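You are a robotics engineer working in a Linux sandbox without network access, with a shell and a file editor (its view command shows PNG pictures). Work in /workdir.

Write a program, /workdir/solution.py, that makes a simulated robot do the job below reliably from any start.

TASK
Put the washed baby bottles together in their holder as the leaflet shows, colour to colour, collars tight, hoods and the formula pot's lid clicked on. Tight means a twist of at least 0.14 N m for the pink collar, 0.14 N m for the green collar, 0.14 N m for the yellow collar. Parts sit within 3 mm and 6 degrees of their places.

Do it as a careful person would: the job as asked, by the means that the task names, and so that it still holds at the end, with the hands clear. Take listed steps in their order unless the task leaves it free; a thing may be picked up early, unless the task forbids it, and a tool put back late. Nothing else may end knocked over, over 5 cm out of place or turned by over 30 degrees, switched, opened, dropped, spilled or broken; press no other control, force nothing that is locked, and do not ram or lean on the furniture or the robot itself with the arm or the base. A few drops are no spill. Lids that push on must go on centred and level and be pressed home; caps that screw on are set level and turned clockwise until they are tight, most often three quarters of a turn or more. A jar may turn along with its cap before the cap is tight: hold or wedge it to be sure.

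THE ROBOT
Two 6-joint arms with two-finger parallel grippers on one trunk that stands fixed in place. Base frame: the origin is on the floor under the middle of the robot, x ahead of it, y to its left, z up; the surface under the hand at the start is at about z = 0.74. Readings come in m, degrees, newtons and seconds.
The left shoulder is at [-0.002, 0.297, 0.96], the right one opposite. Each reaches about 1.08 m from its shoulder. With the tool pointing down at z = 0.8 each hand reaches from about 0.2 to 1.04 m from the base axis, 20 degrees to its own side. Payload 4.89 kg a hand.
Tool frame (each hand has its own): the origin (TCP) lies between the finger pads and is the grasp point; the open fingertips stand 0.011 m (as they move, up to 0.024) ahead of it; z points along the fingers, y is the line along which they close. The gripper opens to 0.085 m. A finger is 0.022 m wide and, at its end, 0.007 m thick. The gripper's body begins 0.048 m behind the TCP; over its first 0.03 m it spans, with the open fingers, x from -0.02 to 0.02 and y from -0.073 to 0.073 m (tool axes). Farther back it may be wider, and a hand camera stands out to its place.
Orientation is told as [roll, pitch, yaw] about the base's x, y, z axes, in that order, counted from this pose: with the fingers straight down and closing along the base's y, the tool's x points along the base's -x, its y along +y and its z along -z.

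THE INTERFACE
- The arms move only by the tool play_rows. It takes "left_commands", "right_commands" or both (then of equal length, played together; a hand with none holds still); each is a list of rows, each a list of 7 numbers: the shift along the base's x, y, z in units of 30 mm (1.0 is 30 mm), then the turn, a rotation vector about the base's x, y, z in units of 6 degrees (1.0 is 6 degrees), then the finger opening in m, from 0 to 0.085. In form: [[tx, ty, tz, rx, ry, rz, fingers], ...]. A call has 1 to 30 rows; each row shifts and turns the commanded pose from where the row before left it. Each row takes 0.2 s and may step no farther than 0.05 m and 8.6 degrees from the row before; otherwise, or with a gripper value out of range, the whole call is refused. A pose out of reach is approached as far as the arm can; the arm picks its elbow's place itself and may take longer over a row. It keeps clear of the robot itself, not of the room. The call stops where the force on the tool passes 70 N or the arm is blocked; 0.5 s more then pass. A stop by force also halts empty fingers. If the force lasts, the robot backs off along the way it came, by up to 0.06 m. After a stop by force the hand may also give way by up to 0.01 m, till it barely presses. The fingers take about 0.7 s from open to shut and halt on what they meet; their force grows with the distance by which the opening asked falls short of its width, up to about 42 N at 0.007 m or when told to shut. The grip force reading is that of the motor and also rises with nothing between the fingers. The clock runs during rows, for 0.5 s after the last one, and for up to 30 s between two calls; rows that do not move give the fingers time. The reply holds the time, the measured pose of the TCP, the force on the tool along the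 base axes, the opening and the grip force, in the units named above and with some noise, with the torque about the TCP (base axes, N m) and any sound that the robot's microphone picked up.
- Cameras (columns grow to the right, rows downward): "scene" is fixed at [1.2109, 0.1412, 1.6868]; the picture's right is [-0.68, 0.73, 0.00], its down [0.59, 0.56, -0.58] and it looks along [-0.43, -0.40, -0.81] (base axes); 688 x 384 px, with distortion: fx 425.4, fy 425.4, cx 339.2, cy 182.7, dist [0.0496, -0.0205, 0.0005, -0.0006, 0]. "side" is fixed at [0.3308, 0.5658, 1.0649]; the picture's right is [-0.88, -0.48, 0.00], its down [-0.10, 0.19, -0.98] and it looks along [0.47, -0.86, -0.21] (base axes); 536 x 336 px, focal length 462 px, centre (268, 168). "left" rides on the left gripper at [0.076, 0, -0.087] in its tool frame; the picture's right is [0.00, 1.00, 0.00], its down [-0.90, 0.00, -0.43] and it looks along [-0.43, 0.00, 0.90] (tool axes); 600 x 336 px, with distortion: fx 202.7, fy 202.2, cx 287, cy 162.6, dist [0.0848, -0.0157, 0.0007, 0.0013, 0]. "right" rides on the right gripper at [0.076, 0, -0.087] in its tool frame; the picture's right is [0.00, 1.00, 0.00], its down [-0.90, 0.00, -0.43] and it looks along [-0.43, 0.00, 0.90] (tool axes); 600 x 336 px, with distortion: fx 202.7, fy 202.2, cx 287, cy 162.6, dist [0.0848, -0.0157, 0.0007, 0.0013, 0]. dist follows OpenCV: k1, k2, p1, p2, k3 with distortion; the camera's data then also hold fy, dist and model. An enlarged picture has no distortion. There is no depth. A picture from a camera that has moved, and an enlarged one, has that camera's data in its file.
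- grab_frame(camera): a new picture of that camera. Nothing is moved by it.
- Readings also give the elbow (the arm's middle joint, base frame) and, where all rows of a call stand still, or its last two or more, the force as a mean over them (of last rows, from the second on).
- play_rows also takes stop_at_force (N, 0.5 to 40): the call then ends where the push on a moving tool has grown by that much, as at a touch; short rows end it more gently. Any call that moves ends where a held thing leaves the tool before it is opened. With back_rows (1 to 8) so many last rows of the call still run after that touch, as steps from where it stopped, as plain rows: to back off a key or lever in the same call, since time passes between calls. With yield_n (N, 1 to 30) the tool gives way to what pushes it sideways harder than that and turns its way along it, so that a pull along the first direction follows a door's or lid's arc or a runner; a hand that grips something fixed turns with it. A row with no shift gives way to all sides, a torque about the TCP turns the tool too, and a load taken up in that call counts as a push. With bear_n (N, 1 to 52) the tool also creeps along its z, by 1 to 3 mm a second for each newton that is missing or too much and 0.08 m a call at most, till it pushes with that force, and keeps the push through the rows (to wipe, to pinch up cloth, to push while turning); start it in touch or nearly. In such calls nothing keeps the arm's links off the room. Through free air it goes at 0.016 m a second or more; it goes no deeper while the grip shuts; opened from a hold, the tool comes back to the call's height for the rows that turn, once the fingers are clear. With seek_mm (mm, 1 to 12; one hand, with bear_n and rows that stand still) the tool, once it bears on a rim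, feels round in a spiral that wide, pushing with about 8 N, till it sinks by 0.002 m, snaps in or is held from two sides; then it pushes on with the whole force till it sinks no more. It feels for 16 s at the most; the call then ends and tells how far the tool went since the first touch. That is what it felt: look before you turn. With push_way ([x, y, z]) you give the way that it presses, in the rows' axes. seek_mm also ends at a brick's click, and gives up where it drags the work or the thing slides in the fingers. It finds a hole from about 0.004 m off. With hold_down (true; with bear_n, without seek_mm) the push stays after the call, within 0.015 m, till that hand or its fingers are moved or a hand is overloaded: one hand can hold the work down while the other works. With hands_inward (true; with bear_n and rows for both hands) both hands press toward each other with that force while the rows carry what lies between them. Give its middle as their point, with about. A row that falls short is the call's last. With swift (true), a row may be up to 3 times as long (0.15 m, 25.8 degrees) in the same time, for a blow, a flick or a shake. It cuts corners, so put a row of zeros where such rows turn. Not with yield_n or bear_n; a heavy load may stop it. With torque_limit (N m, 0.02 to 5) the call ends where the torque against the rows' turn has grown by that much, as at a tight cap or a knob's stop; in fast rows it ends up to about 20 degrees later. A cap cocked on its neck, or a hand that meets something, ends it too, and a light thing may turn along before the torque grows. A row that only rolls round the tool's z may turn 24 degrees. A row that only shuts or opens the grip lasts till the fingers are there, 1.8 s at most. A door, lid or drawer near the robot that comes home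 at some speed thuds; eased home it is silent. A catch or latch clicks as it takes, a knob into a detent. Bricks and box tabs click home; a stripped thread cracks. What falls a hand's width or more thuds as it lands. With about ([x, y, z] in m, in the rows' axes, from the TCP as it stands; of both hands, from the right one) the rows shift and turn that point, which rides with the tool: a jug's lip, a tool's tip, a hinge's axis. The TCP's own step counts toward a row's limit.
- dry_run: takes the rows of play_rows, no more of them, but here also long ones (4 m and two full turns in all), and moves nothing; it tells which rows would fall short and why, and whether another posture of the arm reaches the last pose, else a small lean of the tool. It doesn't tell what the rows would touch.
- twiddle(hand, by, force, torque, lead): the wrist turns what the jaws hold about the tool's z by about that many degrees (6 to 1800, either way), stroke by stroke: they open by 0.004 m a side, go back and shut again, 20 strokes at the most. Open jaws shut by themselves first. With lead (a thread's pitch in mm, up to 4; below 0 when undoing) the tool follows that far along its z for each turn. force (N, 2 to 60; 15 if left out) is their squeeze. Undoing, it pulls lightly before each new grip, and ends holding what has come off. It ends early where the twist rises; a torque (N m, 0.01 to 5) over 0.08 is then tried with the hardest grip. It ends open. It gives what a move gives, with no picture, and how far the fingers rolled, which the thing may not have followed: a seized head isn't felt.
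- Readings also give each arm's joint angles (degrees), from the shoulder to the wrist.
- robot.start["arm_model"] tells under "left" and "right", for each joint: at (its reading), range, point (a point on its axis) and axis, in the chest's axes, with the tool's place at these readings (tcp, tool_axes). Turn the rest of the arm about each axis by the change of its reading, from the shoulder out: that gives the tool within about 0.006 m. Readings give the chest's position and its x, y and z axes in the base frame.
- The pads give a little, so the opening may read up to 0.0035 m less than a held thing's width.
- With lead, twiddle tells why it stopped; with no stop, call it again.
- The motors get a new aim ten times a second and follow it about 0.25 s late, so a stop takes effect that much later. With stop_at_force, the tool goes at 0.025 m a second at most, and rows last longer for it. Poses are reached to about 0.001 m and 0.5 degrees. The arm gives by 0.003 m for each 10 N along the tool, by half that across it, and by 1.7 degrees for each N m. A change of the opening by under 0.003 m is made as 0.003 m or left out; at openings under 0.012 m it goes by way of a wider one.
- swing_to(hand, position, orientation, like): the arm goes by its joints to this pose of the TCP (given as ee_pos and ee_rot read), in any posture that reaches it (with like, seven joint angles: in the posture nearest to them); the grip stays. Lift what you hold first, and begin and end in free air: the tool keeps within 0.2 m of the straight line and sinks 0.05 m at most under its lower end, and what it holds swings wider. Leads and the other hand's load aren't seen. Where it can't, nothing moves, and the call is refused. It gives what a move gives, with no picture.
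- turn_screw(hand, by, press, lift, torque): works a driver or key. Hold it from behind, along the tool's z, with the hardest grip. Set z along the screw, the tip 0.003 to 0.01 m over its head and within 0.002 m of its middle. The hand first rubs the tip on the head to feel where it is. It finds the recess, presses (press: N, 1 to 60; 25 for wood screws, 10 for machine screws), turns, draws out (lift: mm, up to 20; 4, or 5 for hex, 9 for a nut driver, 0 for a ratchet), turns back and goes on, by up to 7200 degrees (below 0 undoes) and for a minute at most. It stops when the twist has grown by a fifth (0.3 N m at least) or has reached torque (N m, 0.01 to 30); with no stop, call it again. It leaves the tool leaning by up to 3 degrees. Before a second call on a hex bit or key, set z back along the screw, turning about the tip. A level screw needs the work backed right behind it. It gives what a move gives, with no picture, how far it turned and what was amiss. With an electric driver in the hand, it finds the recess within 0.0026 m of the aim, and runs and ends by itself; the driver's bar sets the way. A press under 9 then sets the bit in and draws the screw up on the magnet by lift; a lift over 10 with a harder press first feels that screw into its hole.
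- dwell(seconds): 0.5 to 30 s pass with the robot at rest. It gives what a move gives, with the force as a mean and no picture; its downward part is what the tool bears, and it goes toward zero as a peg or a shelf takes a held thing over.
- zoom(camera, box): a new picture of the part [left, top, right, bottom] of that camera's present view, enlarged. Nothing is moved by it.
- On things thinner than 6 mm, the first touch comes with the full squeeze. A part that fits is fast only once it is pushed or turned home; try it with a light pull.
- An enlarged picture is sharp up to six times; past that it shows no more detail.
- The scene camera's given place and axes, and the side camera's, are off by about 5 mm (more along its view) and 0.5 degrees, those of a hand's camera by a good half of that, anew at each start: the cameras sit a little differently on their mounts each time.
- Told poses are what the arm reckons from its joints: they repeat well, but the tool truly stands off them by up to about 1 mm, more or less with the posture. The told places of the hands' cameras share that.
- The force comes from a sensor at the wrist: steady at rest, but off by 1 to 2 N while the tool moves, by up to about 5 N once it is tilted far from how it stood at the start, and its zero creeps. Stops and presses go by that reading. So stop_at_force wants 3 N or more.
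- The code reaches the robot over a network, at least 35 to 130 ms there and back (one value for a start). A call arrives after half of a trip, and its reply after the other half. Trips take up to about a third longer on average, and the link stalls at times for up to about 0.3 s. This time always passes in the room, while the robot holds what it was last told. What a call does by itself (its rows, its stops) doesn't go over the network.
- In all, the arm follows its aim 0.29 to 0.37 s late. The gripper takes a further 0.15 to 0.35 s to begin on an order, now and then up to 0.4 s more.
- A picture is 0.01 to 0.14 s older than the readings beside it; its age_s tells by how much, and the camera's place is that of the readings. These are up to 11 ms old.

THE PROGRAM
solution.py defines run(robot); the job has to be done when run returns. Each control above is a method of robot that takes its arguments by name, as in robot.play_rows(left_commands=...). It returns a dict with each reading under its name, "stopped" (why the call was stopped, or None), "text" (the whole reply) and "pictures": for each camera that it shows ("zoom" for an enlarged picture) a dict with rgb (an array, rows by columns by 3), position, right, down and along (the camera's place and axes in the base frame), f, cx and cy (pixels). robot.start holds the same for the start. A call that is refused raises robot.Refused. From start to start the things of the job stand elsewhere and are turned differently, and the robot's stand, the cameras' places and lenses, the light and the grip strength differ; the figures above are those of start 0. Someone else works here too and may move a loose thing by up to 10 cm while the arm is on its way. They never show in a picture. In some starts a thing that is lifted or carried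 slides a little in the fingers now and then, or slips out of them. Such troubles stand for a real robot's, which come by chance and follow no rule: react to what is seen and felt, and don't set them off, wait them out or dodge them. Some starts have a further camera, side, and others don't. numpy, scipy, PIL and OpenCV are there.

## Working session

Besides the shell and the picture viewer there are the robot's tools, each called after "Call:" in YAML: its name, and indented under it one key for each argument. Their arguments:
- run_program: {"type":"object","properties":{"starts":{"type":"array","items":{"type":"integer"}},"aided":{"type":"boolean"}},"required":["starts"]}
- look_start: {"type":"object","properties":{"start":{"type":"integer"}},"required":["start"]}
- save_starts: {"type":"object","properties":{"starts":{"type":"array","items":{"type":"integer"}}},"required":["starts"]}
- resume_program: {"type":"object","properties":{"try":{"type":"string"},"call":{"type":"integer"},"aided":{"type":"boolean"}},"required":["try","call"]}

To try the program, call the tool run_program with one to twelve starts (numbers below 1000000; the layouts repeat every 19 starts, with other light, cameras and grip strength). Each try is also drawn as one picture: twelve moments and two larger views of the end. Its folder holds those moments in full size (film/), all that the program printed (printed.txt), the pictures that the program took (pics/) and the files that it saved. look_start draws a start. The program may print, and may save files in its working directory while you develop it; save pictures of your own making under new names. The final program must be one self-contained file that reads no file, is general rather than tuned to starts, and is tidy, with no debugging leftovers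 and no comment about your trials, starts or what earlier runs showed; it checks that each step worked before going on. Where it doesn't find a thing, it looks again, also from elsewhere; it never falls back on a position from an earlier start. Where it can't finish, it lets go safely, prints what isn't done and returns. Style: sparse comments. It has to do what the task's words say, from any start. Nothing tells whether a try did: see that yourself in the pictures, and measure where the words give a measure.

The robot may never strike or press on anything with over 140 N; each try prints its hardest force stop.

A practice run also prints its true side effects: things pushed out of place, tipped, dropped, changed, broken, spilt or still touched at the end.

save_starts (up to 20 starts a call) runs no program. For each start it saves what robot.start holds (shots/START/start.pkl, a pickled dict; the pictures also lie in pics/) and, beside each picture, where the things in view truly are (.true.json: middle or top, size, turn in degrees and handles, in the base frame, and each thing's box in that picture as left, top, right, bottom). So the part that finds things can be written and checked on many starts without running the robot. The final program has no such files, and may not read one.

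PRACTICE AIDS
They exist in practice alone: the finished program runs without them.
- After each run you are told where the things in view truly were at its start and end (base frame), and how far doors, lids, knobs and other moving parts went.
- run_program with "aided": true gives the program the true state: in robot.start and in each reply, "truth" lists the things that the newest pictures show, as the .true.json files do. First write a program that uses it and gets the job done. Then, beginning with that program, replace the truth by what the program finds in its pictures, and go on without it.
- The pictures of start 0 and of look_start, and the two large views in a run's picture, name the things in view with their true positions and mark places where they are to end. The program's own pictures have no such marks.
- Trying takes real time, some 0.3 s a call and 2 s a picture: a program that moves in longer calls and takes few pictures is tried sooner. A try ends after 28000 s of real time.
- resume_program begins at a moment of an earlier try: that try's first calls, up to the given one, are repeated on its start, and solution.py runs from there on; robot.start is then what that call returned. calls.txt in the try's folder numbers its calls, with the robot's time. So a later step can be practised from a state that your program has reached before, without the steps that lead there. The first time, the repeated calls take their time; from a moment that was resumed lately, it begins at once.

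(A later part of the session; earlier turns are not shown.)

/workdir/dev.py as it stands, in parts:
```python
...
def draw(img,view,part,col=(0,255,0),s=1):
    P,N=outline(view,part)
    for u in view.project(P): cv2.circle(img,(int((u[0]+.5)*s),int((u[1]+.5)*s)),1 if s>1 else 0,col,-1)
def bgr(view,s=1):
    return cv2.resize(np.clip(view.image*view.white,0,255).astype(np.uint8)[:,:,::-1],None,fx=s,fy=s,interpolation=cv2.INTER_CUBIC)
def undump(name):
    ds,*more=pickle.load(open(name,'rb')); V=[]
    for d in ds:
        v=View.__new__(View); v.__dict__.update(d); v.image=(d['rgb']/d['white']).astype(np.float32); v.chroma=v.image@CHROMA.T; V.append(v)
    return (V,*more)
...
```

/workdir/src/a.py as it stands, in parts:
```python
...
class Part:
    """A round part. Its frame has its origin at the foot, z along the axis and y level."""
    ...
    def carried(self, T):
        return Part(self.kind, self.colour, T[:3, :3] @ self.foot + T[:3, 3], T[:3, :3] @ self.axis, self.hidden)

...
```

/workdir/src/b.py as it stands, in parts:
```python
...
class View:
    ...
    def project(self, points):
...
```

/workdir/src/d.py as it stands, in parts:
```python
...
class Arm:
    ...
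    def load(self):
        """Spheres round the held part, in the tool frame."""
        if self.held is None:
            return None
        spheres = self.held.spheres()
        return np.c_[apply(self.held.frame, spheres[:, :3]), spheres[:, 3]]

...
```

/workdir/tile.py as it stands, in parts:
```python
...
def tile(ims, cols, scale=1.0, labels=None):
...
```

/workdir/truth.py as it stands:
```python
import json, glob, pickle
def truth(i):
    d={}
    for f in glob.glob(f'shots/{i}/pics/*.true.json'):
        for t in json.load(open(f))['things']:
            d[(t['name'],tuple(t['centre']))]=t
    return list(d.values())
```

```bash
cd /workdir; cat src/c.py
```

```text
# ---------------------------------------------------------------- what is where

def resting(kind, colour, spot, tilt=0, heading=0.0):
    """A part that rests on the table with its middle over the spot, its axis tilted by so many degrees."""
    part = Part(kind, colour, np.zeros(3), rot(2, heading) @ rot(1, np.radians(tilt)) @ UP)
    lowest = (np.array(PROFILES[kind]) @ [-np.sin(part.tilt), np.cos(part.tilt)]).min()
    return part.copy(np.append(spot[:2] - part.middle[:2], TABLE - lowest))


def resting_tilts(kind, fallen):
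    if kind == 'tube':
        return [80, 95, 0] + [180] * fallen
    return [0] + ([107] if kind == 'teat' else [90]) * fallen


class World:
    def __init__(self, holder):
        self.holder = self.room = holder
        self.rack = None
        self.loose, self.fitted = [], {}
        self.furnish([LEAFLET_FEET[0]] * len(LEAFLETS))

    def furnish(self, leaflet_feet):
        self.furniture = [box(self.room, *sizes) for sizes in WALLS + CLUTTER] + [
            box(self.room @ pose([x, 0, 0], rot(1, LEAFLET_LEAN)), 0, 0.14, y0, y1, LEAFLET_LENGTH)
            for x, (y0, y1) in zip(leaflet_feet, LEAFLETS)]

    def seat(self, kind, well):
        foot = apply(self.holder, np.array([[0, WELLS[well], SEATS[kind]]]))[0]
        under = self.fitted.get((CARRIERS.get(kind), well))
        if under:
            foot[:2] = under.foot[:2]
        return Part(kind, OWN_COLOURS.get(kind, well), foot)

    def stack(self, well):
        return [part for (_, where), part in self.fitted.items() if where == well]

    def fixtures(self):
        return self.furniture + self.blocks()

    def blocks(self):
        return [(T, size * [0.5, 0.5, 1]) for T, size in ((self.rack, RACK), (self.holder, HOLDER)) if T is not None]

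    def solids(self, but=()):
        parts = [part for part in self.loose + list(self.fitted.values()) if part not in but]
        return self.fixtures() + [solid for part in parts for solid in part.solids()]

    def on_table(self, points, margin=0.0):
        local = ((points - self.room[:3, 3]) @ self.room[:3, :3])[..., :2]
        return ((local > TABLE_EDGES[0] + margin) & (local < TABLE_EDGES[1] - margin)).all(-1)

    def possible(self, part):
        if part.kind == 'tube':
            propped = gap(part.at(np.linspace(0, 0.06, 7)[:, None]), self.solids()).min() < 0.015
            return self.on_table(part.middle) and gap(part.at(0.08), self.fixtures()) > 0 and (propped or part.tilt < 1.5)
        return self.on_table(part.middle) and gap(np.append(part.middle[:2], TABLE + 0.01), self.fixtures()) > 0.005

    def in_sight(self, view, part):
        point = part.at(0.8 * part.length)
        return gap(point + np.linspace(0.03, 0.7, 40)[:, None] * (view.eye - point), self.fixtures()).min() > 0

    def support(self, views, part):
        """How well the part shows in the views that can see its place (None if none can), and those views."""
        scores, weights, seeing = [], [], []
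        for view in views:
            score, share, _ = match(view, part)
            if share > 0.55 and self.in_sight(view, part):
                scores.append(score)
                weights.append(share ** 3 / view.pixel(part.middle))
                seeing.append(view)
        return np.average(scores, weights=weights) if scores else None, seeing

    def guesses(self, view, wanted, fallen):
        for kind, colour in wanted:
            _, _, stats, centres = cv2.connectedComponentsWithStats(view.masks[colour] * view.unexplained)
            for (_, _, width, height, area), centre in zip(stats[1:], centres[1:]):
                if area < 30 or area * view.pixel(view.onto(centre, TABLE)) ** 2 < 0.0003:
                    continue
                tried = []
                for tilt in resting_tilts(kind, fallen):
                    spot = view.onto(centre, resting(kind, colour, np.zeros(3), tilt).middle[2])
                    if not self.on_table(spot, -0.03) or gap(spot, self.fixtures()) < -0.025:
                        continue
                    for heading in np.radians(np.arange(0, 360, 15) if tilt % 180 else [0]):
                        part = resting(kind, colour, spot, tilt, heading)
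                        if kind == 'tube':
                            part = part.copy(view.onto(centre, part.at(0.068)[2]) - part.at(0.068))
                        score, share, part = match(view, part, int(max(width, height, 0.05 / view.pixel(spot)) / 3))
                        tried.append((score * share ** 0.5, part))
                tried.sort(key=lambda t: -t[0])
                for score, part in tried[:3]:
                    if score > max(0.3, tried[0][0] - 0.08):
                        part = match(view, part, 5)[2]
                        if self.possible(part) and self.in_sight(view, part):
                            yield fit_resting([view], part)[0] if abs(part.axis[2]) < 0.9 else part

    def observe(self, views):
        """Brings the list of loose parts up to date with these views, and returns the parts that they show."""
        for view in views:
            view.segment()
            for block in self.blocks():
                view.hide(*block)
            view.hide(*box(self.room, *TAP_BOARD), ('pink', 'green', 'blue', 'purple'))
            for part in list(self.fitted.values()) + rings(self.holder):
                view.explain(part)
        needed = Counter((kind, OWN_COLOURS.get(kind, well)) for kind, well in STEPS if (kind, well) not in self.fitted)
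        found = []

        def missing(others=()):
            return sorted(needed - Counter((part.kind, part.colour) for part in found + list(others)))

        def accept(guesses, enough):
            for score, part in sorted(((self.support(views, g)[0] or 0, g) for g in guesses), key=lambda g: -g[0]):
                if score > enough and (part.kind, part.colour) in missing() and not touching(part, found):
                    score, seeing = self.support(views, part)
                    if seeing and score > enough:
                        found.append(fit_resting(seeing, part)[0])
                        found[-1].certainty = score
                        for view in views:
                            view.explain(found[-1])

        def unseen():
            left = [(part, self.support(views, part)[0]) for part in self.loose if not touching(part, found)]
            return [part for part, score in left if (part.kind, part.colour) in missing() and (score is None or score > 0.35)]

        accept(self.loose, 0.75)
        for view in views:
            accept(list(self.guesses(view, missing(), False)), 0.75)
        accept(self.loose + [g for view in views for g in self.guesses(view, missing(unseen()), False)], 0.62)
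        accept([g for view in views for g in self.guesses(view, missing(unseen()), True)], 0.5)
        self.loose = found + unseen()
        return found


def touching(part, others):
    points = part.at(np.linspace(0.2, 0.8, 4)[:, None] * part.length)
    return gap(points, [solid for other in others for solid in other.solids()]).min() < 0.006


# ---------------------------------------------------------------- planning

SPINS = np.radians(np.arange(0, 360, 15))
SLANTS = np.radians(np.arange(-180, 180, 5))
PAD_SPHERES, FINGER_SPHERES = 8, 16
# How far over its seat a part meets the work on its way down.
ENTRIES = {'bottle': 0.027, 'tube': 0.08, 'teat': 0.038, 'collar': 0.052, 'hood': 0.041, 'pot': 0.027, 'lid': 0.038}
LEAN = np.radians(10)
PARKED = {'right': pose([0.4, -0.33, 1.1], tool_axes(0)), 'left': pose([0.4, 0.39, 1.1], tool_axes(0))}

# A way to hold a part; side is -1 where its foot points up.
Bite = namedtuple('Bite', 'reach width opening side least_slant')
Plan = namedtuple('Plan', 'hand part bite grasp goal place cost')


def bites(part, any_way=False):
    reach, width = BITES[part.kind]
    ways = [(reach, width, max(width, 2 * part.radius) + slack, 0) for slack in (0.02, 0.009)]
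    if any_way and part.kind == 'tube':
        ways[1:1] = [(reach, 0.008, 0.021, np.radians(70)) for reach in (0.042, 0.028)]
    if part.axis[2] < -0.7:
        return [Bite(part.length - reach, width, opening, -1, least) for reach, width, opening, least in ways]
    return [Bite(reach, width, opening, 1, least) for reach, width, opening, least in ways]


def hold(bite, spin, slant):
    """The tool's pose in the frame of a part that it holds, slanted against the part's axis."""
    slant = np.asarray(slant, float)
    sin, cos = np.sin(slant), np.cos(slant)
    contact = np.stack([0.006 * bite.side * sin, 0 * sin, fingertip(bite.width) - 0.007 + 0 * sin], -1)
    lead = 0.007 * np.abs(cos) + (0.011 - 0.006 * np.abs(sin)) * np.abs(sin)
    R = tool_axes(spin, slant)
    return pose((bite.reach + bite.side * lead)[..., None] * UP - np.einsum('...ij,...j->...i', R, contact), R)


def standoff(part):
    """How far to draw the open hand back until it is clear of the part."""
    return max(0.03, part.length - BITES[part.kind][0]) + 0.03


def lift(part):
    return 0.08 if part.kind == 'tube' and part.axis[2] > 0.9 else 0.03


def letting_go(bite):
    return max(bite.opening - 0.008, bite.width + 0.009)


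class Planner:
    def __init__(self, world, joints):
        self.world, self.joints = world, joints
        self.least = 0.003

    def obstacles(self, hand, but=(), parked=True):
        other = 'left' if hand == 'right' else 'right'
        T, centres, _ = forward(other, inverse(other, PARKED[other]) if parked else self.joints(other))
        centres = [centres[k] for k in (2, 4, 5, 9)] + [backed(T, d)[:3, 3] for d in (0.04, 0.12)]
        return self.world.solids(but) + [(pose(c), np.array([0.11, 0.1])) for c in centres] + \
            [(pose([0, 0, 0]), np.array([0.2, 0.6, 0.81]))]

    def spheres(self, hand, q, opening, load=None):
        T, centres, radii = forward(hand, q)
        spheres = gripper_spheres(opening) if load is None else np.r_[gripper_spheres(opening), load]
        return np.concatenate([apply(T, spheres[:, :3]), centres], -2), np.r_[spheres[:, 3], radii]

    def room_for(self, hand, poses, opening, work=()):
        """The least clearance over the first axis of poses. Only the fingers may come close to the work."""
        q = inverse(hand, poses)
        room = np.full(poses.shape[1:-2], -1.0)
        reached = np.isfinite(q).all((0, -1))
        if reached.any():
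            centres, radii = self.spheres(hand, q[:, reached], opening)
            free = gap(centres, self.obstacles(hand, work)) - radii
            free[..., PAD_SPHERES:] = np.minimum(free, centres[..., 2] - radii - TABLE)[..., PAD_SPHERES:]
            close = gap(centres, [solid for part in work for solid in part.solids()]) - radii
            free[..., FINGER_SPHERES:] = np.minimum(free, 2 * close + 0.006)[..., FINGER_SPHERES:]
            room[reached] = free.min((0, -1))
        return room, q[0]

    def ways(self, hand, part, bite, slants, rise, work):
        """The cost, the wrist's roll and the pose for each slant and spin of the hand round a part."""
        T = part.frame @ hold(bite, SPINS, slants[:, None])
        tips = np.array([(x, y * (bite.opening / 2 + 0.007), fingertip(bite.width)) for x in (-0.011, 0.011) for y in (-1, 1)])
        sunk = np.maximum(TABLE + 0.0015 - apply(T, tips)[..., 2].min(-1), 0)
        T, steep = shifted(T, sunk[..., None] * UP), np.arccos(-T[..., 2, 2].clip(-1, 1))
        fair = (np.abs(T[..., 2, 1]) < 0.51) & (steep < np.radians(63)) & (sunk < 0.0025)
        room, q = np.full(fair.shape, -1.0), np.zeros(fair.shape + (6,))
        if fair.any():
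            P = T[fair]
            path = [P, backed(P, standoff(part) / 2), backed(P, standoff(part)), shifted(P, UP * rise)]
            room[fair], q[fair] = self.room_for(hand, np.stack(path), bite.opening, work)
        crowding = np.where(room > self.least, 1.5 * np.maximum(0, 1 - room / 0.02) ** 2, np.inf)
        return crowding + 4 * steep ** 2 + 2 * steep + 6 * T[..., 2, 1] ** 2, np.nan_to_num(q[..., 5]), T

    def plan(self, hand, part, bite, goals, steepest=np.pi, stack=None):
        """The best way to take the part and put it at the first goal that allows one."""
        slants = SLANTS[(np.abs(SLANTS) <= steepest + 1e-6) & (np.abs(SLANTS) >= bite.least_slant)]
        before, roll, T = self.ways(hand, part, bite, slants, lift(part), [part])
        usable = np.isfinite(before).any(1)
        before, roll, T, slants = before[usable], roll[usable], T[usable], slants[usable]
        before += 0.03 * np.abs(roll - self.joints(hand)[5])
        rise, work = 0.03 + (0 if stack is None else ENTRIES[part.kind]), [part] + (stack or [])
        for goal in goals if usable.any() else ():
            after, roll_after, P = self.ways(hand, goal, bite._replace(opening=letting_go(bite)), slants, rise, work)
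            total = before[:, :, None] + after[:, None, :] + 0.03 * np.abs(roll[:, :, None] - roll_after[:, None, :])
            if stack and part.kind == 'collar':
                total = before[:, :, None] + after[:, None, :] + 0.06 * (roll_after[:, None, :] + np.pi)
            k, i, j = np.unravel_index(np.argmin(total), total.shape)
            if np.isfinite(total[k, i, j]):
                return Plan(hand, part, bite, T[k, i], goal, P[k, j], total[k, i, j])
        return None

    def fitting(self, part, well):
        """How the right hand can bring the part straight to its seat."""
        steepest = np.radians(55 if part.kind == 'tube' else 15)
        goals, stack = [self.world.seat(part.kind, well)], self.world.stack(well)
        return first(self.plan('right', part, bite, goals, steepest, stack) for bite in bites(part))

    def free_places(self, part, well):
        """Open places on the table, handiest first, from which the part can be fitted."""
        x, y = np.meshgrid(np.arange(0.36, 0.92, 0.02), np.arange(-0.5, 0.2, 0.02))
        spots = np.c_[x.ravel(), y.ravel(), np.full(x.size, TABLE + 0.01)]
        spots = spots[self.world.on_table(spots, 0.07)]
        room = gap(spots, self.world.solids([part]))
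        merit = np.minimum(room, 0.09) - 0.08 * norm(spots[:, :2] - [0.58, -0.15])
        merit[room < 0.045] = -np.inf
        tilt = 80 if part.kind == 'tube' else 0 if part.axis[2] > -0.7 else 90 if part.length > 0.03 else 58
        for _ in range(14):
            if np.isinf(merit.max()):
                return
            spot = spots[np.argmax(merit)]
            merit[norm(spots - spot) < 0.05] = -np.inf
            for heading in np.radians((180, 135, 225, 90, 270, 45, 315, 0) if tilt else [0]):
                goal = resting(part.kind, part.colour, spot, tilt, heading)
                clear = gap(apply(goal.frame, goal.spheres()[:, :3]), self.world.solids([part])).min() > 0.025
                if clear and (tilt in (58, 90) or self.fitting(goal, well)):
                    yield goal

    def staging(self, part, well):
        """How either hand can set the part down where it is easier to take."""
        return first(self.plan(hand, part, bite, self.free_places(part, well)) for hand in MIRROR for bite in bites(part, True))

    def leaned(self, T, collar, angle):
        """The pose T after its bottle has been leaned in the well, towards the shoulder."""
        axis = np.cross(UP, SHOULDER - collar.foot)
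        return turned(T, turn(angle * axis / norm(axis)), np.append(collar.foot[:2], TABLE + 0.019))

    def stroke(self, collar, work):
        """The longest clockwise stroke round a collar, at the least slant that allows one: its first pose and length."""
        bite, angles = bites(collar)[1], np.radians(np.arange(0, 360, 7.5))
        for slant in np.radians([0, 5, -5, 10, -10, 15, -15]):
            upright = pose(collar.foot) @ hold(bite, -angles, slant + 0 * angles)
            path = [shifted(upright, UP * 0.012), upright, [self.leaned(T, collar, LEAN) for T in upright]]
            free = self.room_for('right', np.array(path), bite.opening + 0.002, work)[0] > 0.003
            runs = [np.argmin(np.r_[np.roll(free, -k), False]) for k in range(len(free))]
            if (max(runs) - 1) * angles[1] > np.radians(100):
                return upright[np.argmax(runs)], (max(runs) - 1) * angles[1]
        raise Trouble('there is no room to turn the collar')

    def pressing(self, point, work):
        """A pose in which the shut fingertips rest on the point."""
        slants, spins = np.meshgrid(np.radians(np.arange(0, 21, 4)), SPINS)
        R = tool_axes(spins.ravel(), slants.ravel())
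        T = pose(point - np.einsum('nij,nj->ni', R, np.c_[0.011 * (slants.ravel() > 0)[:, None] * [1, 0], np.full(len(R), fingertip(0))]), R)
        room, q = self.room_for('right', np.stack([T, shifted(T, UP * 0.04)]), 0, work)
        cost = np.where(room > 0.004, 20 * slants.ravel() + np.abs(q[:, 5] - self.joints('right')[5]) / 6, np.inf)
        if np.isinf(cost.min()):
            raise Trouble('there is no room to press the part')
        return T[np.argmin(cost)]

    def viewpoint(self, hand, point, distance, yaw, opening, load=None):
        """A pose from which the hand's camera shows the point clear of the fingers."""
        turns, slants = np.meshgrid(np.radians(np.arange(-90, 91, 15)), np.radians(np.arange(-30, 51, 5)))
        R = tool_axes(yaw + turns.ravel(), slants.ravel())
        T = pose(point - R @ (CAMERA + distance * np.array([-0.19, 0, 0.98])), R)
        room, _ = self.room_for(hand, T[None], opening)
        cost = np.where(room > 0.03, (np.abs(turns) + 2 * np.abs(slants + 0.04)).ravel(), np.inf)
        return T[np.argmin(cost)] if np.isfinite(cost.min()) else None

    def route(self, hand, goal, opening, load=None):
        """Joint angles along a free way to the goal pose, high over the table between its ends."""
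        start, end = self.joints(hand), inverse(hand, goal)
        if np.isnan(end).any():
            raise Trouble('a pose is out of reach')
        solids = self.obstacles(hand, parked=False)

        def measure(q):
            centres, radii = self.spheres(hand, q, opening, load)
            return (gap(centres, solids) - radii).min(-1), (centres[..., 2] - radii).min(-1) - TABLE, centres[:, 0]

        end_room, end_height, end_tips = measure(np.array([start, end]))

        def free(a, b):
            room, height, tips = measure(np.linspace(a, b, int(np.abs(b - a).max() / 0.03) + 2))
            away = tips[:, None] - end_tips
            wanted = np.minimum(0.025, (np.minimum(end_room, 0.7 * end_room) - 0.001 + 0.2 * norm(away)).min(1))
            high = np.minimum(0.125, (end_height - 0.012 + norm(away[..., :2])).min(1))
            return (room > wanted).all() and (height > high).all()

        def stations(q):
            T = forward(hand, q)[0]
            inward = (SHOULDER * MIRROR[hand] + 0.15 * MIRROR[hand] * [0, 1, 0] - T[:3, 3]) * [1, 1, 0]
            options = [shifted(T, UP * up + inward / norm(inward) * back)
                       for up in (0.05, 0.11, 0.18) for back in (0, 0.06, 0.16)] + [backed(T, 0.07), backed(T, 0.15)]
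            return [q] + [p for p in inverse(hand, np.array(options)) if np.isfinite(p).all() and free(q, p)]

        if free(start, end):
            return [start, end]
        early, late = stations(start), stations(end)
        homes = [np.append(inverse(hand, pose([x, y * MIRROR[hand][1], 1.08], tool_axes(0)))[:5], roll)
                 for x, y in ((0.5, -0.25), (0.65, -0.2)) for roll in (start[5], end[5])]
        for middles in ([[]], [[h] for h in homes] + [homes[:2], homes[2:]]):
            paths = [[start, a, *m, b, end] for a in early for b in late for m in middles]
            paths.sort(key=lambda p: np.abs(np.diff(p, axis=0) * [1, 1, 0.7, 0.3, 0.3, 0.1]).sum())
            known = {}
            for path in paths[:300]:
                legs = [(a, b, a.tobytes() + b.tobytes()) for a, b in zip(path[1:-2], path[2:-1])]
                if all(known[key] if key in known else known.setdefault(key, free(a, b)) for a, b, key in legs):
                    return path
        raise Trouble('there is no free way for the arm')


def first(options):
    return next((option for option in options if option is not None), None)
```

```bash
cd /workdir; cat src/d.py; cat dbg.py
```

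```text
# ---------------------------------------------------------------- moving

class Arm:
    def __init__(self, robot, readings, hand):
        self.robot, self.readings, self.hand = robot, readings, hand
        self.opening, self.mount, self.white = 0.085, np.eye(4), None
        self.held, self.heard, self.idle_force = None, '', np.zeros(3)

    def read(self, name):
        return np.array(self.readings[f'{self.hand}_{name}'], float)

    @property
    def pose(self):
        R = Rotation.from_euler('xyz', self.read('ee_rot'), degrees=True).as_matrix()
        return pose(self.read('ee_pos'), R @ tool_axes(0))

    @property
    def joints(self):
        return np.radians(np.delete(self.read('joint angles'), 2))

    def load(self):
        """Spheres round the held part, in the tool frame."""
        if self.held is None:
            return None
        spheres = self.held.spheres()
        return np.c_[apply(self.held.frame, spheres[:, :3]), spheres[:, 3]]

    def play(self, poses=(), opening=None, rest=1, step=0.045, **options):
        """Goes through the poses and rests for some rows. Returns why it stopped early, or None."""
        self.opening = self.opening if opening is None else float(opening)
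        rows, last = [], self.pose
        for T in poses:
            shift, spin = between(last, T)
            n = int(max(norm(shift) / step, np.degrees(norm(spin)) / 8.3)) + 1
            rows += [np.r_[shift / n / 0.03, np.degrees(spin) / n / 6, self.opening].tolist()] * n
            last = T
        rows += [[0.0] * 6 + [self.opening]] * rest
        for first in range(0, len(rows), 30):
            reply = self.robot.play_rows(**{self.hand + '_commands': rows[first:first + 30]}, **options)
            self.readings.update(reply)
            self.heard += ' '.join(line for line in reply['text'].splitlines() if line.startswith('heard'))
            if reply['stopped']:
                if 'left the tool' in reply['stopped']:
                    self.held = None
                    raise Trouble('the part slipped out of the fingers')
                return reply['stopped']
        return None

    def off(self, T):
        shift, spin = between(self.pose, T)
        return max(norm(shift), 0.08 * norm(spin))

    def go(self, poses, opening=None, **options):
        """Like play, but the hand has to get there."""
        stopped = self.play(poses, opening, **options)
        if stopped or self.off(poses[-1]) > 0.012:
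            raise Trouble(f'the {self.hand} arm did not get there: {stopped}')

    def follow(self, path, opening=None):
        poses = []
        for a, b in zip(path[:-1], path[1:]):
            if np.abs(b - a).max() > 1e-4:
                fine = forward(self.hand, np.linspace(a, b, 200))[0]
                shifts = norm(np.diff(fine[:, :3, 3], axis=0))
                spins = norm(rotvec(fine[1:, :3, :3] @ fine[:-1, :3, :3].transpose(0, 2, 1)))
                rows = np.cumsum(np.maximum(shifts / 0.04, np.degrees(spins) / 7.8))
                marks = np.linspace(0, rows[-1], int(rows[-1]) + 2)[1:]
                poses += list(fine[np.minimum(np.searchsorted(rows, marks) + 1, 199)]) + [fine[-1]]
        if poses:
            self.go(poses, opening)

    def settle(self, T):
        for _ in range(3):
            if self.off(T) < 0.0004:
                break
            self.go([T])

    def lower(self, T, past=0.002):
        """Goes straight down to the pose T, or till it touches. Returns how far above T it stays."""
        self.idle_force = self.read('force')
        self.play([shifted(T, -UP * past)], step=0.003, stop_at_force=4)
        return self.above(T)

    def press(self, force, poses=(), rest=4, way=-UP, **options):
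        self.play(poses, rest=rest, bear_n=force, push_way=way.tolist(), **options)

    def above(self, T):
        return self.pose[2, 3] - T[2, 3]

    def ease(self):
        """Takes the push off what is under the hand."""
        push = self.read('force')[2] - self.idle_force[2]
        if push > 3:
            self.play([shifted(self.pose, UP * 0.0003 * (push - 1))], rest=0)

    def look(self):
        reply = self.robot.grab_frame(camera=self.hand)
        view = View(reply['pictures'][self.hand], self.mount, self.white)
        self.white = view.white
        spheres = gripper_spheres(float(np.clip(self.read('gripper_width'), 0, 0.085)))[:-6]
        view.cover(apply(self.pose, spheres[:, :3]), spheres[:, 3] + 0.001)
        return view


# ---------------------------------------------------------------- the job

# Places to look at for loose parts, counted from the holder's middle, each with the camera's heading.
SURVEY = [(-0.2, -0.15, 0), (-0.03, -0.27, -90), (0.12, -0.22, -15), (0.12, 0.22, 15), (-0.03, 0.28, 75), (-0.2, 0.17, 15)]
PITCH, THREAD, TIGHT = 0.003, 0.0048, 0.22
# The length at the foot of a fitted part that does not show.
SUNK = {'bottle': 0.035, 'pot': 0.03, 'tube': 0.08}


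class Job:
    def __init__(self, robot):
        self.robot, readings = robot, dict(robot.start)
        self.arms = {hand: Arm(robot, readings, hand) for hand in MIRROR}
        self.right, self.active = self.arms['right'], self.arms['left']
        self.world = self.planner = None

    def travel(self, arm, T, opening=None):
        if self.active is not arm:
            self.travel(self.active, PARKED[self.active.hand])
            self.active = arm
        widest = max(opening or 0, arm.read('gripper_width'))
        arm.follow(self.planner.route(arm.hand, T, min(widest, 0.085), arm.load()), opening)

    def look_at(self, point, distance, yaw=0.0):
        for arm in self.arms.values():
            T = self.planner.viewpoint(arm.hand, point, distance, yaw, 0.085)
            if T is not None:
                self.travel(arm, T, 0.085)
                return arm.look()
        raise Trouble('a place cannot be looked at')

    def prepare(self):
        """Finds the holder, and uses its rings to learn how the right camera sits on the hand."""
        holder, seen = spot_holder([View(picture) for picture in self.robot.start['pictures'].values()])
        self.world = World(holder)
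        self.planner = Planner(self.world, lambda hand: self.arms[hand].joints)
        views = []
        for y, distance, yaw in ((0, 0.33, 0), (0.03, 0.2, -80), (-0.03, 0.2, 80), (0, 0.22, 0)):
            views.append(self.look_at(apply(holder, np.array([[0, y, HOLDER[2]]]))[0], distance, np.radians(yaw)))
            if len(views) == 1:
                holder = self.world.holder = spot_holder(views)[0]
        holder, self.right.mount, share = fit_holder(views, holder, np.eye(4), calibrate=True)
        note('holder', holder[:2, 3], seen, share, self.right.mount[:3, 3], rotvec(self.right.mount[:3, :3]))
        self.world.holder = self.world.room = holder
        views += self.survey()
        self.world.furnish([spot_leaflet(views, holder, *ends) for ends in LEAFLETS])
        self.world.rack = spot_rack(views)[0]
        self.world.observe(views)

    def survey(self):
        points = apply(self.world.room, np.array(SURVEY) * [1, 1, 0])
        return [self.look_at(point, 0.38, np.radians(yaw)) for point, (_, _, yaw) in zip(points, SURVEY)]

    def candidates(self, kind, well):
        return [part for part in self.world.loose if (part.kind, part.colour) == (kind, OWN_COLOURS.get(kind, well))]

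    def choose(self, parts, well):
        """The best way to fit one of the parts, or else to set one down at a handier place."""
        plans = [plan for plan in (self.planner.fitting(part, well) for part in parts) if plan]
        plan = min(plans, key=lambda p: p.cost) if plans else first(self.planner.staging(part, well) for part in parts)
        if plan is None:
            raise Trouble('there is no way to take the part')
        return plan

    def take(self, plan, replan):
        """Looks at the part from close by, plans anew for where it is, and lifts it."""
        for attempt in range(5):
            arm, near = self.arms[plan.hand], backed(plan.grasp, standoff(plan.part))
            if attempt and arm.off(near) < 0.012:
                break
            self.travel(arm, near, plan.bite.opening)
            self.world.observe([arm.look()])
            same = [part for part in self.world.loose if (part.kind, part.colour) == (plan.part.kind, plan.part.colour)
                    and norm(part.middle - plan.part.middle) < 0.03]
            if not same:
                raise Trouble('the part is not where it was')
            plan = replan(same[0])
        else:
            raise Trouble('the part cannot be located')
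        part, bite = plan.part, plan.bite
        note('take', plan.hand, part.kind, part.colour, part.middle, part.certainty, versus(arm, part), 'open', bite.opening)
        arm.go([near], bite.opening)
        arm.play([plan.grasp], step=0.005, stop_at_force=5)
        if arm.off(plan.grasp) > 0.004:
            raise Trouble('the fingers met something')
        arm.settle(plan.grasp)
        arm.play(opening=0.022 if part.kind == 'teat' else 0.0)
        note('  width', arm.read('gripper_width'), arm.read('grasp_force'))
        if abs(arm.read('gripper_width') - bite.width + 0.001) > 0.004:
            raise Trouble('the fingers did not close on the part')
        self.world.loose.remove(part)
        arm.held = part.carried(np.linalg.inv(plan.grasp))
        arm.go([shifted(plan.grasp, UP * lift(part))], step=0.01, rest=0)
        return plan

    def aim(self, arm, plan, view, goal):
        """Sees how the part sits in the fingers, and gives the pose that brings it to the goal."""
        T, loose = arm.pose, 0.03 if goal.kind == 'tube' else 0.005
        part, share = fit([view], arm.held.carried(T), [0.004, 0.0003, 0.004, loose, 0.1, loose], T[:3, :3],
                          plan.bite.reach, (0.008, 0.005, 0.003, 0.002, 0.0012))
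        part.certainty = share
        before, arm.held = arm.held, part.carried(np.linalg.inv(T))
        note('  in hand', share, 1000 * (arm.held.middle - before.middle), np.degrees(np.cross(before.axis, arm.held.axis)), versus(arm, part))
        part = arm.held.carried(plan.place)
        return shifted(turned(plan.place, turn(np.cross(part.axis, goal.axis)), part.foot), goal.foot - part.foot)

    def let_go(self, arm, plan):
        arm.ease()
        T, arm.held = arm.pose, None
        arm.play(opening=letting_go(plan.bite))
        arm.go([backed(T, standoff(plan.part))], step=0.015)

    def set_down(self, plan):
        arm = self.arms[plan.hand]
        self.travel(arm, shifted(plan.place, UP * 0.03))
        T = self.aim(arm, plan, arm.look(), plan.goal)
        arm.go([shifted(T, UP * 0.015)])
        short = arm.lower(T, 0.003)
        note('  set down', plan.goal.middle, short)
        self.world.loose.append(plan.goal)
        self.let_go(arm, plan)

    def insert(self, plan, well):
        arm, kind = self.right, plan.part.kind
        self.travel(arm, shifted(plan.place, UP * (ENTRIES[kind] + 0.03)))
        view = arm.look()
        note('  holder', *[x if np.isscalar(x) else 1000 * (x - self.world.holder)[:2, 3] for x in fit_holder([view], self.world.holder, arm.mount)[::2]])
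        goal = self.world.seat(kind, well)
        T = self.aim(arm, plan, view, goal)
        arm.go([shifted(T, UP * (ENTRIES[kind] + 0.006))])
        arm.settle(shifted(T, UP * (ENTRIES[kind] + 0.006)))
        short = arm.lower(T)
        note('  lowered', short, arm.read('force') - arm.idle_force)
        if kind in ('collar', 'hood', 'lid') or kind in ('bottle', 'pot') and short > 0.003:
            arm.press(6, seek_mm=4)
            note('  seek', arm.above(T), 1000 * (arm.pose - T)[:2, 3], arm.readings['stopped'])
        if kind in ('hood', 'lid'):
            arm.heard = ''
            arm.press(24, rest=10)
            note('  pressed', arm.above(T), arm.heard)
        part = arm.held.carried(arm.pose)
        self.world.fitted[kind, well] = goal
        self.let_go(arm, plan)
        if kind == 'tube':
            self.tap(well, goal, 5)
        if kind == 'collar':
            self.screw(well, Part(kind, well, part.foot))
        self.inspect(kind, well)

    def inspect(self, kind, well):
        part = self.world.fitted[kind, well].copy()
        part.hidden = SUNK.get(kind, 0.0)
        view = self.right.look()
        free, share = fit([view], part, [0.003, 0.003, 0.003, 0.05, 0.05, 0], pivot=part.hidden)
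        note('  inspect free', share, 1000 * (free.middle - part.middle), np.degrees(free.tilt), versus(self.right, free))
        seen, share = fit([view], part, [0.003, 0.003, 0, 0, 0, 0])
        note('  inspect', share, 1000 * (seen.middle - part.middle), versus(self.right, seen))
        if share > 0.4:
            self.world.fitted[kind, well] = Part(kind, part.colour, seen.foot)

    def tap(self, well, part, force):
        """Presses on the part's top with shut fingertips, and returns how much too high it stands."""
        arm, T = self.right, self.planner.pressing(part.at(part.length), self.world.stack(well))
        self.travel(arm, shifted(T, UP * 0.04), 0.0)
        arm.go([shifted(T, UP * 0.015)])
        arm.lower(T)
        arm.press(force)
        high = arm.above(T)
        note('  tap', high)
        arm.go([shifted(arm.pose, UP * 0.05)])
        return high

    def screw(self, well, collar):
        """Runs the collar down its thread, then wedges the bottle in its well and turns the collar tight."""
        arm, opening = self.right, bites(collar)[1].opening
        start, length = self.planner.stroke(collar, self.world.stack(well))
        self.travel(arm, shifted(start, UP * 0.06), opening)
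        arm.play([start], step=0.005, stop_at_force=5)
        to_go, sunk = np.radians(600), 0.0
        while to_go > 0:
            angles = np.linspace(0, min(to_go, length), int(min(to_go, length) / 0.13) + 2)
            arc = [turned(shifted(start, -UP * sunk), rot(2, -a), collar.foot) for a in angles]
            arm.settle(arc[0])
            arm.play(opening=0.0)
            arm.press(7)
            top = arm.pose[2, 3]
            lift_ = top - arc[0][2, 3]
            arm.press(7, [shifted(T, UP * (lift_ - PITCH * a / (2 * np.pi))) for T, a in zip(arc[1:], angles[1:])], rest=3)
            sunk += top - arm.pose[2, 3]
            note('  stroke', np.degrees(angles[-1]), sunk, arm.read('ft_torque'), arm.read('gripper_width'), arm.readings['stopped'])
            to_go -= length
            arm.ease()
            arm.play(opening=opening)
            arm.go([turned(shifted(start, -UP * sunk), rot(2, -a), collar.foot) for a in angles[::-1]])
        self.tighten(collar.copy(-UP * sunk), shifted(start, -UP * sunk), length)
        arm.ease()
        arm.play(opening=opening)
        arm.go([shifted(arm.pose, UP * 0.06)], step=0.015)

    def tighten(self, collar, start, length):
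        arm = self.right
        arm.settle(start)
        idle = arm.read('ft_torque')
        arm.play(opening=0.0)
        leaned = self.planner.leaned(pose(collar.foot), collar, LEAN)
        centre, axis = leaned[:3, 3], leaned[:3, 2]
        arm.press(15, [self.planner.leaned(arm.pose, collar, a) for a in np.linspace(0, LEAN, 7)[1:]], way=-axis)
        twists = []
        while len(twists) < min(length, 2.1) / np.radians(6) - 1 and np.sum(np.array(twists) > TIGHT) < 3:
            arm.press(15, [turned(arm.pose, turn(-axis * np.radians(a)), centre) for a in (2, 4, 6)], 2, -axis)
            twists.append((arm.read('ft_torque') - idle + np.cross(arm.pose[:3, 3] - centre, arm.read('force'))) @ axis)
        note('  twists', np.round(twists, 2))
        arm.press(8, [self.planner.leaned(arm.pose, collar, -a) for a in np.linspace(0, LEAN, 7)[1:]])

    def add(self, kind, well):
        for _ in range(4):
            plan = self.take(self.choose(self.candidates(kind, well), well), lambda part: self.choose([part], well))
            if plan.goal.foot[2] > TABLE + 0.004 and plan.goal.tilt == 0:
                return self.insert(plan, well)
            self.set_down(plan)


def run(robot):
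    job = Job(robot)
    job.prepare()
    for kind, well in STEPS:
        job.add(kind, well)
    job.travel(job.right, PARKED['right'])


import pickle as _pk, time as _t
_S = {'n': 0, 'truth': None, 'log': open('log.txt', 'w'), 'calls': 0, 'time': 0}
_NAMES = {'vent tube': ('tube', 'blue'), 'teat': ('teat', 'amber'), 'formula pot': ('pot', 'purple'), 'formula pot lid': ('lid', 'purple')}
for _c in ('pink', 'green', 'yellow'):
    _NAMES.update({_c + ' baby bottle': ('bottle', _c), _c + ' collar': ('collar', _c), _c + ' hood': ('hood', _c)})


def note(*a):
    def f(x):
        if isinstance(x, np.ndarray) and x.ndim:
            return '[' + ' '.join(f'{v:.3g}' if abs(v) >= 1 else f'{v:.3f}' for v in x.ravel()) + ']'
        return f'{float(x):.4g}' if isinstance(x, (float, np.floating, np.ndarray)) else str(x)
    print(f"{_S['calls']}/v{_S['n'] - 1}", *map(f, a), file=_S['log'], flush=True)


def versus(arm, part):
    T = _S['truth']
    if not T: return ''
    T = T['things'] if isinstance(T, dict) else T
    T = [t for t in T if _NAMES.get(t['name']) == (part.kind, part.colour)]
    if not T: return 'T?'
    key = 'centre' if 'centre' in T[0] else 'middle'
    t = min(T, key=lambda t: norm(np.array(t[key]) - part.middle))
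    return 'err ' + str(np.round(1000 * (part.middle - np.array(t[key])), 1).tolist()) + f" tilt {np.degrees(part.tilt):.0f}/{t.get('tilt')}"


class _Spy:
    def __init__(self, robot):
        self._r, self.start, self.Refused = robot, robot.start, robot.Refused
    def __getattr__(self, name):
        def call(**kw):
            _S['calls'] += 1
            r = getattr(self._r, name)(**kw)
            if r.get('truth'): _S['truth'] = r['truth']
            odd = [l for l in r['text'].splitlines() if l.startswith('heard') or 'reach' in l or 'other arm' in l]
            if odd or (r.get('stopped') and not kw.get('stop_at_force') and not kw.get('seek_mm')): note('   !', r.get('stopped'), *[l[:110] for l in odd])
            return r
        return call


_look = Arm.look
def _look_saved(self, *a, **k):
    v = _look(self, *a, **k)
    d = {k: x for k, x in v.__dict__.items() if k not in ('image', 'chroma')}
    d['rgb'] = np.round(v.image * v.white).astype(np.uint8)
    _pk.dump(([d], self.pose, self.held and (self.held.kind, self.held.colour, self.held.foot, self.held.axis), _S['truth']), open(f"v{_S['n']}.pkl", 'wb'))
    _S['n'] += 1
    return v
Arm.look = _look_saved
_run = run
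def run(robot):
    _run(_Spy(robot))
```

View /workdir/runs/027_start1/film.png

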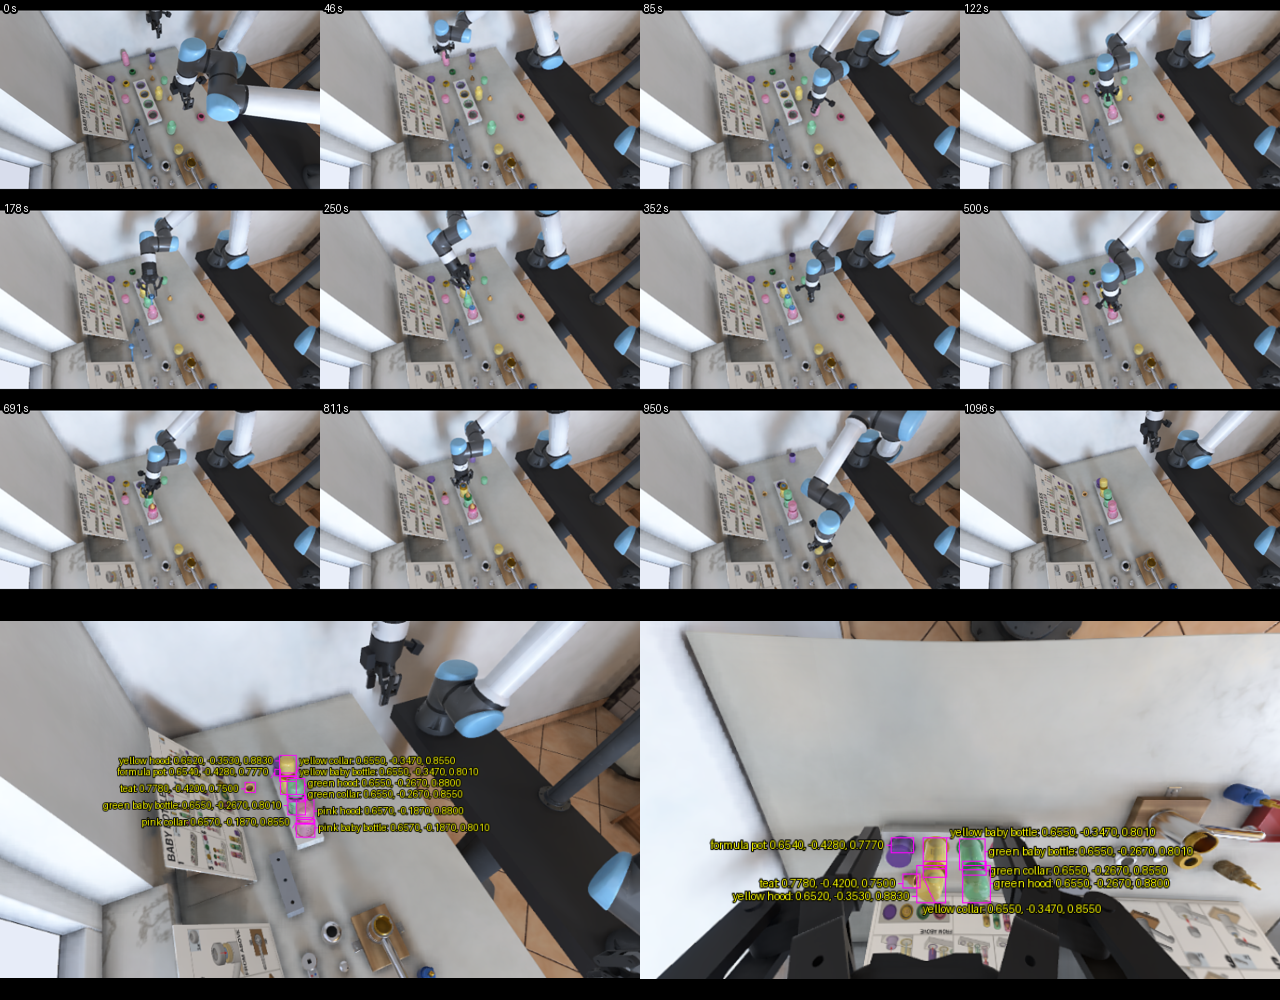

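```bash
cd /workdir; ls runs/027_start1 | head -20; ls runs/027_start1/film runs/027_start1/pics | head -40; cat dev.py; cat ed.py; cat tile.py; cat t13.py
```

```text
calls.txt
film
film.png
log.txt
pics
printed.txt
solution.py
v0.pkl
v1.pkl
v10.pkl
v11.pkl
v12.pkl
v13.pkl
v14.pkl
v15.pkl
v16.pkl
v17.pkl
v18.pkl
v19.pkl
v2.pkl
runs/027_start1/film:
00_0s.png
01_46s.png
02_85s.png
03_122s.png
04_178s.png
05_250s.png
06_352s.png
07_500s.png
08_691s.png
09_811s.png
10_950s.png
11_1096s.png

runs/027_start1/pics:
000_left.json
000_left.png
000_right.json
000_right.png
000_scene.json
000_scene.png
000_side.json
000_side.png
004_right.json
004_right.png
006_right.json
006_right.png
009_right.json
009_right.png
011_right.json
011_right.png
014_right.json
014_right.png
016_right.json
016_right.png
019_right.json
019_right.png
021_right.json
021_right.png
024_right.json
import glob, pickle, time, sys, json
src=''.join(open(f).read() for f in sorted(glob.glob('/workdir/src/[a-e].py')))
exec(compile(src,'sol','exec'))
import cam
from tile import tile
from truth import truth
np.set_printoptions(precision=4,suppress=True,linewidth=170)
def start(i): return pickle.load(open(f'/workdir/shots/{i}/start.pkl','rb'))
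def draw(img,view,part,col=(0,255,0),s=1):
    P,N=outline(view,part)
    for u in view.project(P): cv2.circle(img,(int((u[0]+.5)*s),int((u[1]+.5)*s)),1 if s>1 else 0,col,-1)
def bgr(view,s=1):
    return cv2.resize(np.clip(view.image*view.white,0,255).astype(np.uint8)[:,:,::-1],None,fx=s,fy=s,interpolation=cv2.INTER_CUBIC)
def undump(name):
    ds,*more=pickle.load(open(name,'rb')); V=[]
    for d in ds:
        v=View.__new__(View); v.__dict__.update(d); v.image=(d['rgb']/d['white']).astype(np.float32); v.chroma=v.image@CHROMA.T; V.append(v)
    return (V,*more)
NAMES={'vent tube':('tube','blue'),'teat':('teat','amber'),'formula pot':('pot','purple'),'formula pot lid':('lid','purple')}
for c in ('pink','green','yellow'): NAMES.update({c+' baby bottle':('bottle',c),c+' collar':('collar',c),c+' hood':('hood',c)})
def sub(f,a,b):
    f='/workdir/src/'+f+'.py'; s=open(f).read(); assert s.count(a)==1,(f,a,s.count(a)); open(f,'w').write(s.replace(a,b))
def span(f,a,b,new):
    f='/workdir/src/'+f+'.py'; s=open(f).read(); assert s.count(a)==1,(f,a,s.count(a)); i=s.index(a); j=s.index(b,i) if b else len(s); open(f,'w').write(s[:i]+new+s[j:])
import sys, cv2, numpy as np
def tile(ims, cols, scale=1.0, labels=None):
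    ims=[cv2.resize(i,None,fx=scale,fy=scale,interpolation=cv2.INTER_CUBIC if scale>1 else cv2.INTER_AREA) for i in ims]
    h=max(i.shape[0] for i in ims); w=max(i.shape[1] for i in ims)
    rows=(len(ims)+cols-1)//cols
    o=np.zeros((rows*h,cols*w,3),np.uint8)
    for k,i in enumerate(ims):
        y,x=(k//cols)*h,(k%cols)*w
        o[y:y+i.shape[0],x:x+i.shape[1]]=i
        if labels: cv2.putText(o,str(labels[k]),(x+3,y+14),0,0.45,(255,255,0),1)
    return o
if __name__=='__main__':
    out=sys.argv[1]; cols=int(sys.argv[2]); sc=float(sys.argv[3])
    fs=sys.argv[4:]
    cv2.imwrite(out,tile([cv2.imread(f) for f in fs],cols,sc,['/'.join(f.split('/')[-3:]).replace('/pics','') for f in fs]))
from dev import *
def world(i):
    H,R,L=pickle.load(open(f'v/w{i}.pkl','rb')); w=World(H); w.rack=R; w.loose=[Part(*p) for p in L]; w.furnish(pickle.load(open('v/leaf.pkl','rb'))[i]); return w
def slant(p): return np.degrees(np.arccos(np.clip(-p.grasp[:3,2]@p.part.axis,-1,1)))
def sim(i):
    w=world(i); Q={h:inverse(h,PARKED[h]) for h in MIRROR}; Q0=dict(Q)
    pl=Planner(w,lambda h:Q[h]); out=[]; t=time.time()
    def run(plan,rise):
        h=plan.hand; part=plan.part; G=plan.grasp
        for o in MIRROR:
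            if o!=h: Q[o]=Q0[o]
        st='a'
        try:
            pl.route(h,backed(G,standoff(part)),plan.bite.opening); Q[h]=inverse(h,shifted(G,UP*lift(part))); st='b'
            w.loose.remove(part); S=part.spheres(); load=np.c_[apply(np.linalg.inv(G)@part.frame,S[:,:3]),S[:,3]]
            pl.route(h,shifted(plan.place,UP*rise),plan.bite.width,load)
        except Trouble as e:
            out.append(f'ROUTE{st}!{part.kind}')
            if part in w.loose: w.loose.remove(part)
        Q[h]=inverse(h,backed(plan.place,standoff(part)))
        if h=='left': Q[h]=Q0[h]
    for kind,well in STEPS:
        goal=w.seat(kind,well); parts=[p for p in w.loose if (p.kind,p.colour)==(kind,goal.colour)]
        if not parts: continue
        plans=[p for p in (pl.fitting(p,well) for p in parts) if p]
        if not plans:
            st=first(pl.staging(p,well) for p in parts)
            if not st: out.append(f'FAIL!{kind}{well[0]}{(parts[0].middle-w.holder[:3,3])[:2].round(2)}'); w.loose.remove(parts[0]); w.fitted[kind,well]=goal; continue
            out.append(f'[{st.hand[0]}{slant(st):.0f}/{st.bite.opening*1000:.0f}]'); run(st,0.03); w.loose.append(st.goal); plans=[pl.fitting(st.goal,well)]
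        p=min(plans,key=lambda p:p.cost); run(p,0.03+ENTRIES[kind]); w.fitted[kind,well]=goal
        if slant(p)>1 and kind!='tube' or p.bite!=bites(p.part)[0]: out.append(f'{kind[:2]}{slant(p):.0f}'+'t'*(p.bite!=bites(p.part)[0]))
        try:
            if kind=='collar':
                a=np.degrees(pl.stroke(goal,w.stack(well))[1])
                if a<320: out.append(f's{a:.0f}')
            if kind in('tube','hood','lid'): pl.pressing(goal.at(goal.length),w.stack(well))
        except Trouble as e: out.append('!'+str(e))
    print(i,f'{time.time()-t:.0f}s',' '.join(out),flush=True)
if __name__=='__main__':
    for i in map(int,sys.argv[1:]): sim(i)
```

```bash
cd /workdir; cat > t25.py <<'E'
from dev import *
def crop(view,part,others=(),S=4,w=70):
    img=bgr(view,S); draw(img,view,part,(0,255,0),S)
    for o,c in others: draw(img,view,o,c,S)
    u=view.project(part.middle).astype(int); 
    img=cv2.copyMakeBorder(img,w*S,w*S,w*S,w*S,0)
    return img[u[1]*S:(u[1]+2*w)*S,u[0]*S:(u[0]+2*w)*S]
if __name__=='__main__':
    ims=[];L=[]
    for k in map(int,sys.argv[2:]):
        V,T,held,tr=undump(f'{sys.argv[1]}/v{k}.pkl'); v=V[0]
        p=Part(*held).carried(T)
        ims.append(crop(v,p,S=3)); L.append(k)
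    cv2.imwrite('v/a.png',tile(ims,4,1,L))
E
python t25.py runs/027_start1 36 39 42 45 55 58 62 68 23 28 14 65; python - <<'E'
import pickle
d=pickle.load(open('/workdir/runs/027_start1/v42.pkl','rb')); print(d[3] if not isinstance(d[3],dict) else d[3]['things'][:2])
E
```

```text
[{'name': 'pink baby bottle', 'centre': [0.657, -0.185, 0.801], 'size': [0.05, 0.05, 0.11], 'yaw': -54.0, 'tilt': 0, 'foot_top_z': [0.746, 0.856]}, {'name': 'vent tube', 'centre': [0.658, -0.266, 0.822], 'size': [0.034, 0.034, 0.093], 'yaw': -161.0, 'tilt': 0, 'foot_top_z': [0.776, 0.869]}, {'name': 'teat', 'centre': [0.657, -0.185, 0.878], 'size': [0.033, 0.033, 0.038], 'yaw': -40.0, 'tilt': 0, 'foot_top_z': [0.859, 0.897]}, {'name': 'green baby bottle', 'centre': [0.658, -0.265, 0.801], 'size': [0.05, 0.05, 0.11], 'yaw': -131.0, 'tilt': 0, 'foot_top_z': [0.746, 0.856]}, {'name': 'vent tube', 'centre': [0.658, -0.185, 0.822], 'size': [0.034, 0.034, 0.093], 'yaw': 164.0, 'tilt': 0, 'foot_top_z': [0.776, 0.869]}, {'name': 'teat', 'centre': [0.657, -0.346, 0.947], 'size': [0.033, 0.033, 0.038], 'yaw': -171.0, 'tilt': 2, 'foot_top_z': [0.927, 0.966]}, {'name': 'yellow baby bottle', 'centre': [0.658, -0.345, 0.801], 'size': [0.05, 0.05, 0.11], 'yaw': 114.0, 'tilt': 0, 'foot_top_z': [0.746, 0.856]}, {'name': 'vent tube', 'centre': [0.657, -0.345, 0.822], 'size': [0.034, 0.034, 0.093], 'yaw': -123.0, 'tilt': 0, 'foot_top_z': [0.776, 0.869]}, {'name': 'teat', 'centre': [0.658, -0.265, 0.878], 'size': [0.033, 0.033, 0.038], 'yaw': -121.0, 'tilt': 0, 'foot_top_z': [0.859, 0.897]}, {'name': 'formula pot', 'centre': [0.492, -0.648, 0.771], 'size': [0.05, 0.05, 0.062], 'yaw': 20.0, 'tilt': 0, 'foot_top_z': [0.74, 0.802]}, {'name': 'pink collar', 'centre': [0.383, -0.076, 0.75], 'size': [0.046, 0.046, 0.02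], 'yaw': 61.0, 'tilt': 0, 'foot_top_z': [0.74, 0.76]}, {'name': 'pink hood', 'centre': [0.782, -0.361, 0.763], 'size': [0.047, 0.047, 0.046], 'yaw': 69.0, 'tilt': 0, 'foot_top_z': [0.74, 0.786]}, {'name': 'green collar', 'centre': [0.673, -0.585, 0.75], 'size': [0.046, 0.046, 0.02], 'yaw': -102.0, 'tilt': 0, 'foot_top_z': [0.74, 0.76]}, {'name': 'green hood', 'centre': [0.487, -0.416, 0.763], 'size': [0.047, 0.047, 0.046], 'yaw': -58.0, 'tilt': 0, 'foot_top_z': [0.74, 0.786]}, {'name': 'yellow collar', 'centre': [0.746, -0.492, 0.75], 'size': [0.046, 0.046, 0.02], 'yaw': -72.0, 'tilt': 0, 'foot_top_z': [0.74, 0.76]}, {'name': 'yellow hood', 'centre': [0.596, 0.053, 0.763], 'size': [0.047, 0.047, 0.046], 'yaw': 39.0, 'tilt': 0, 'foot_top_z': [0.74, 0.786]}]
```

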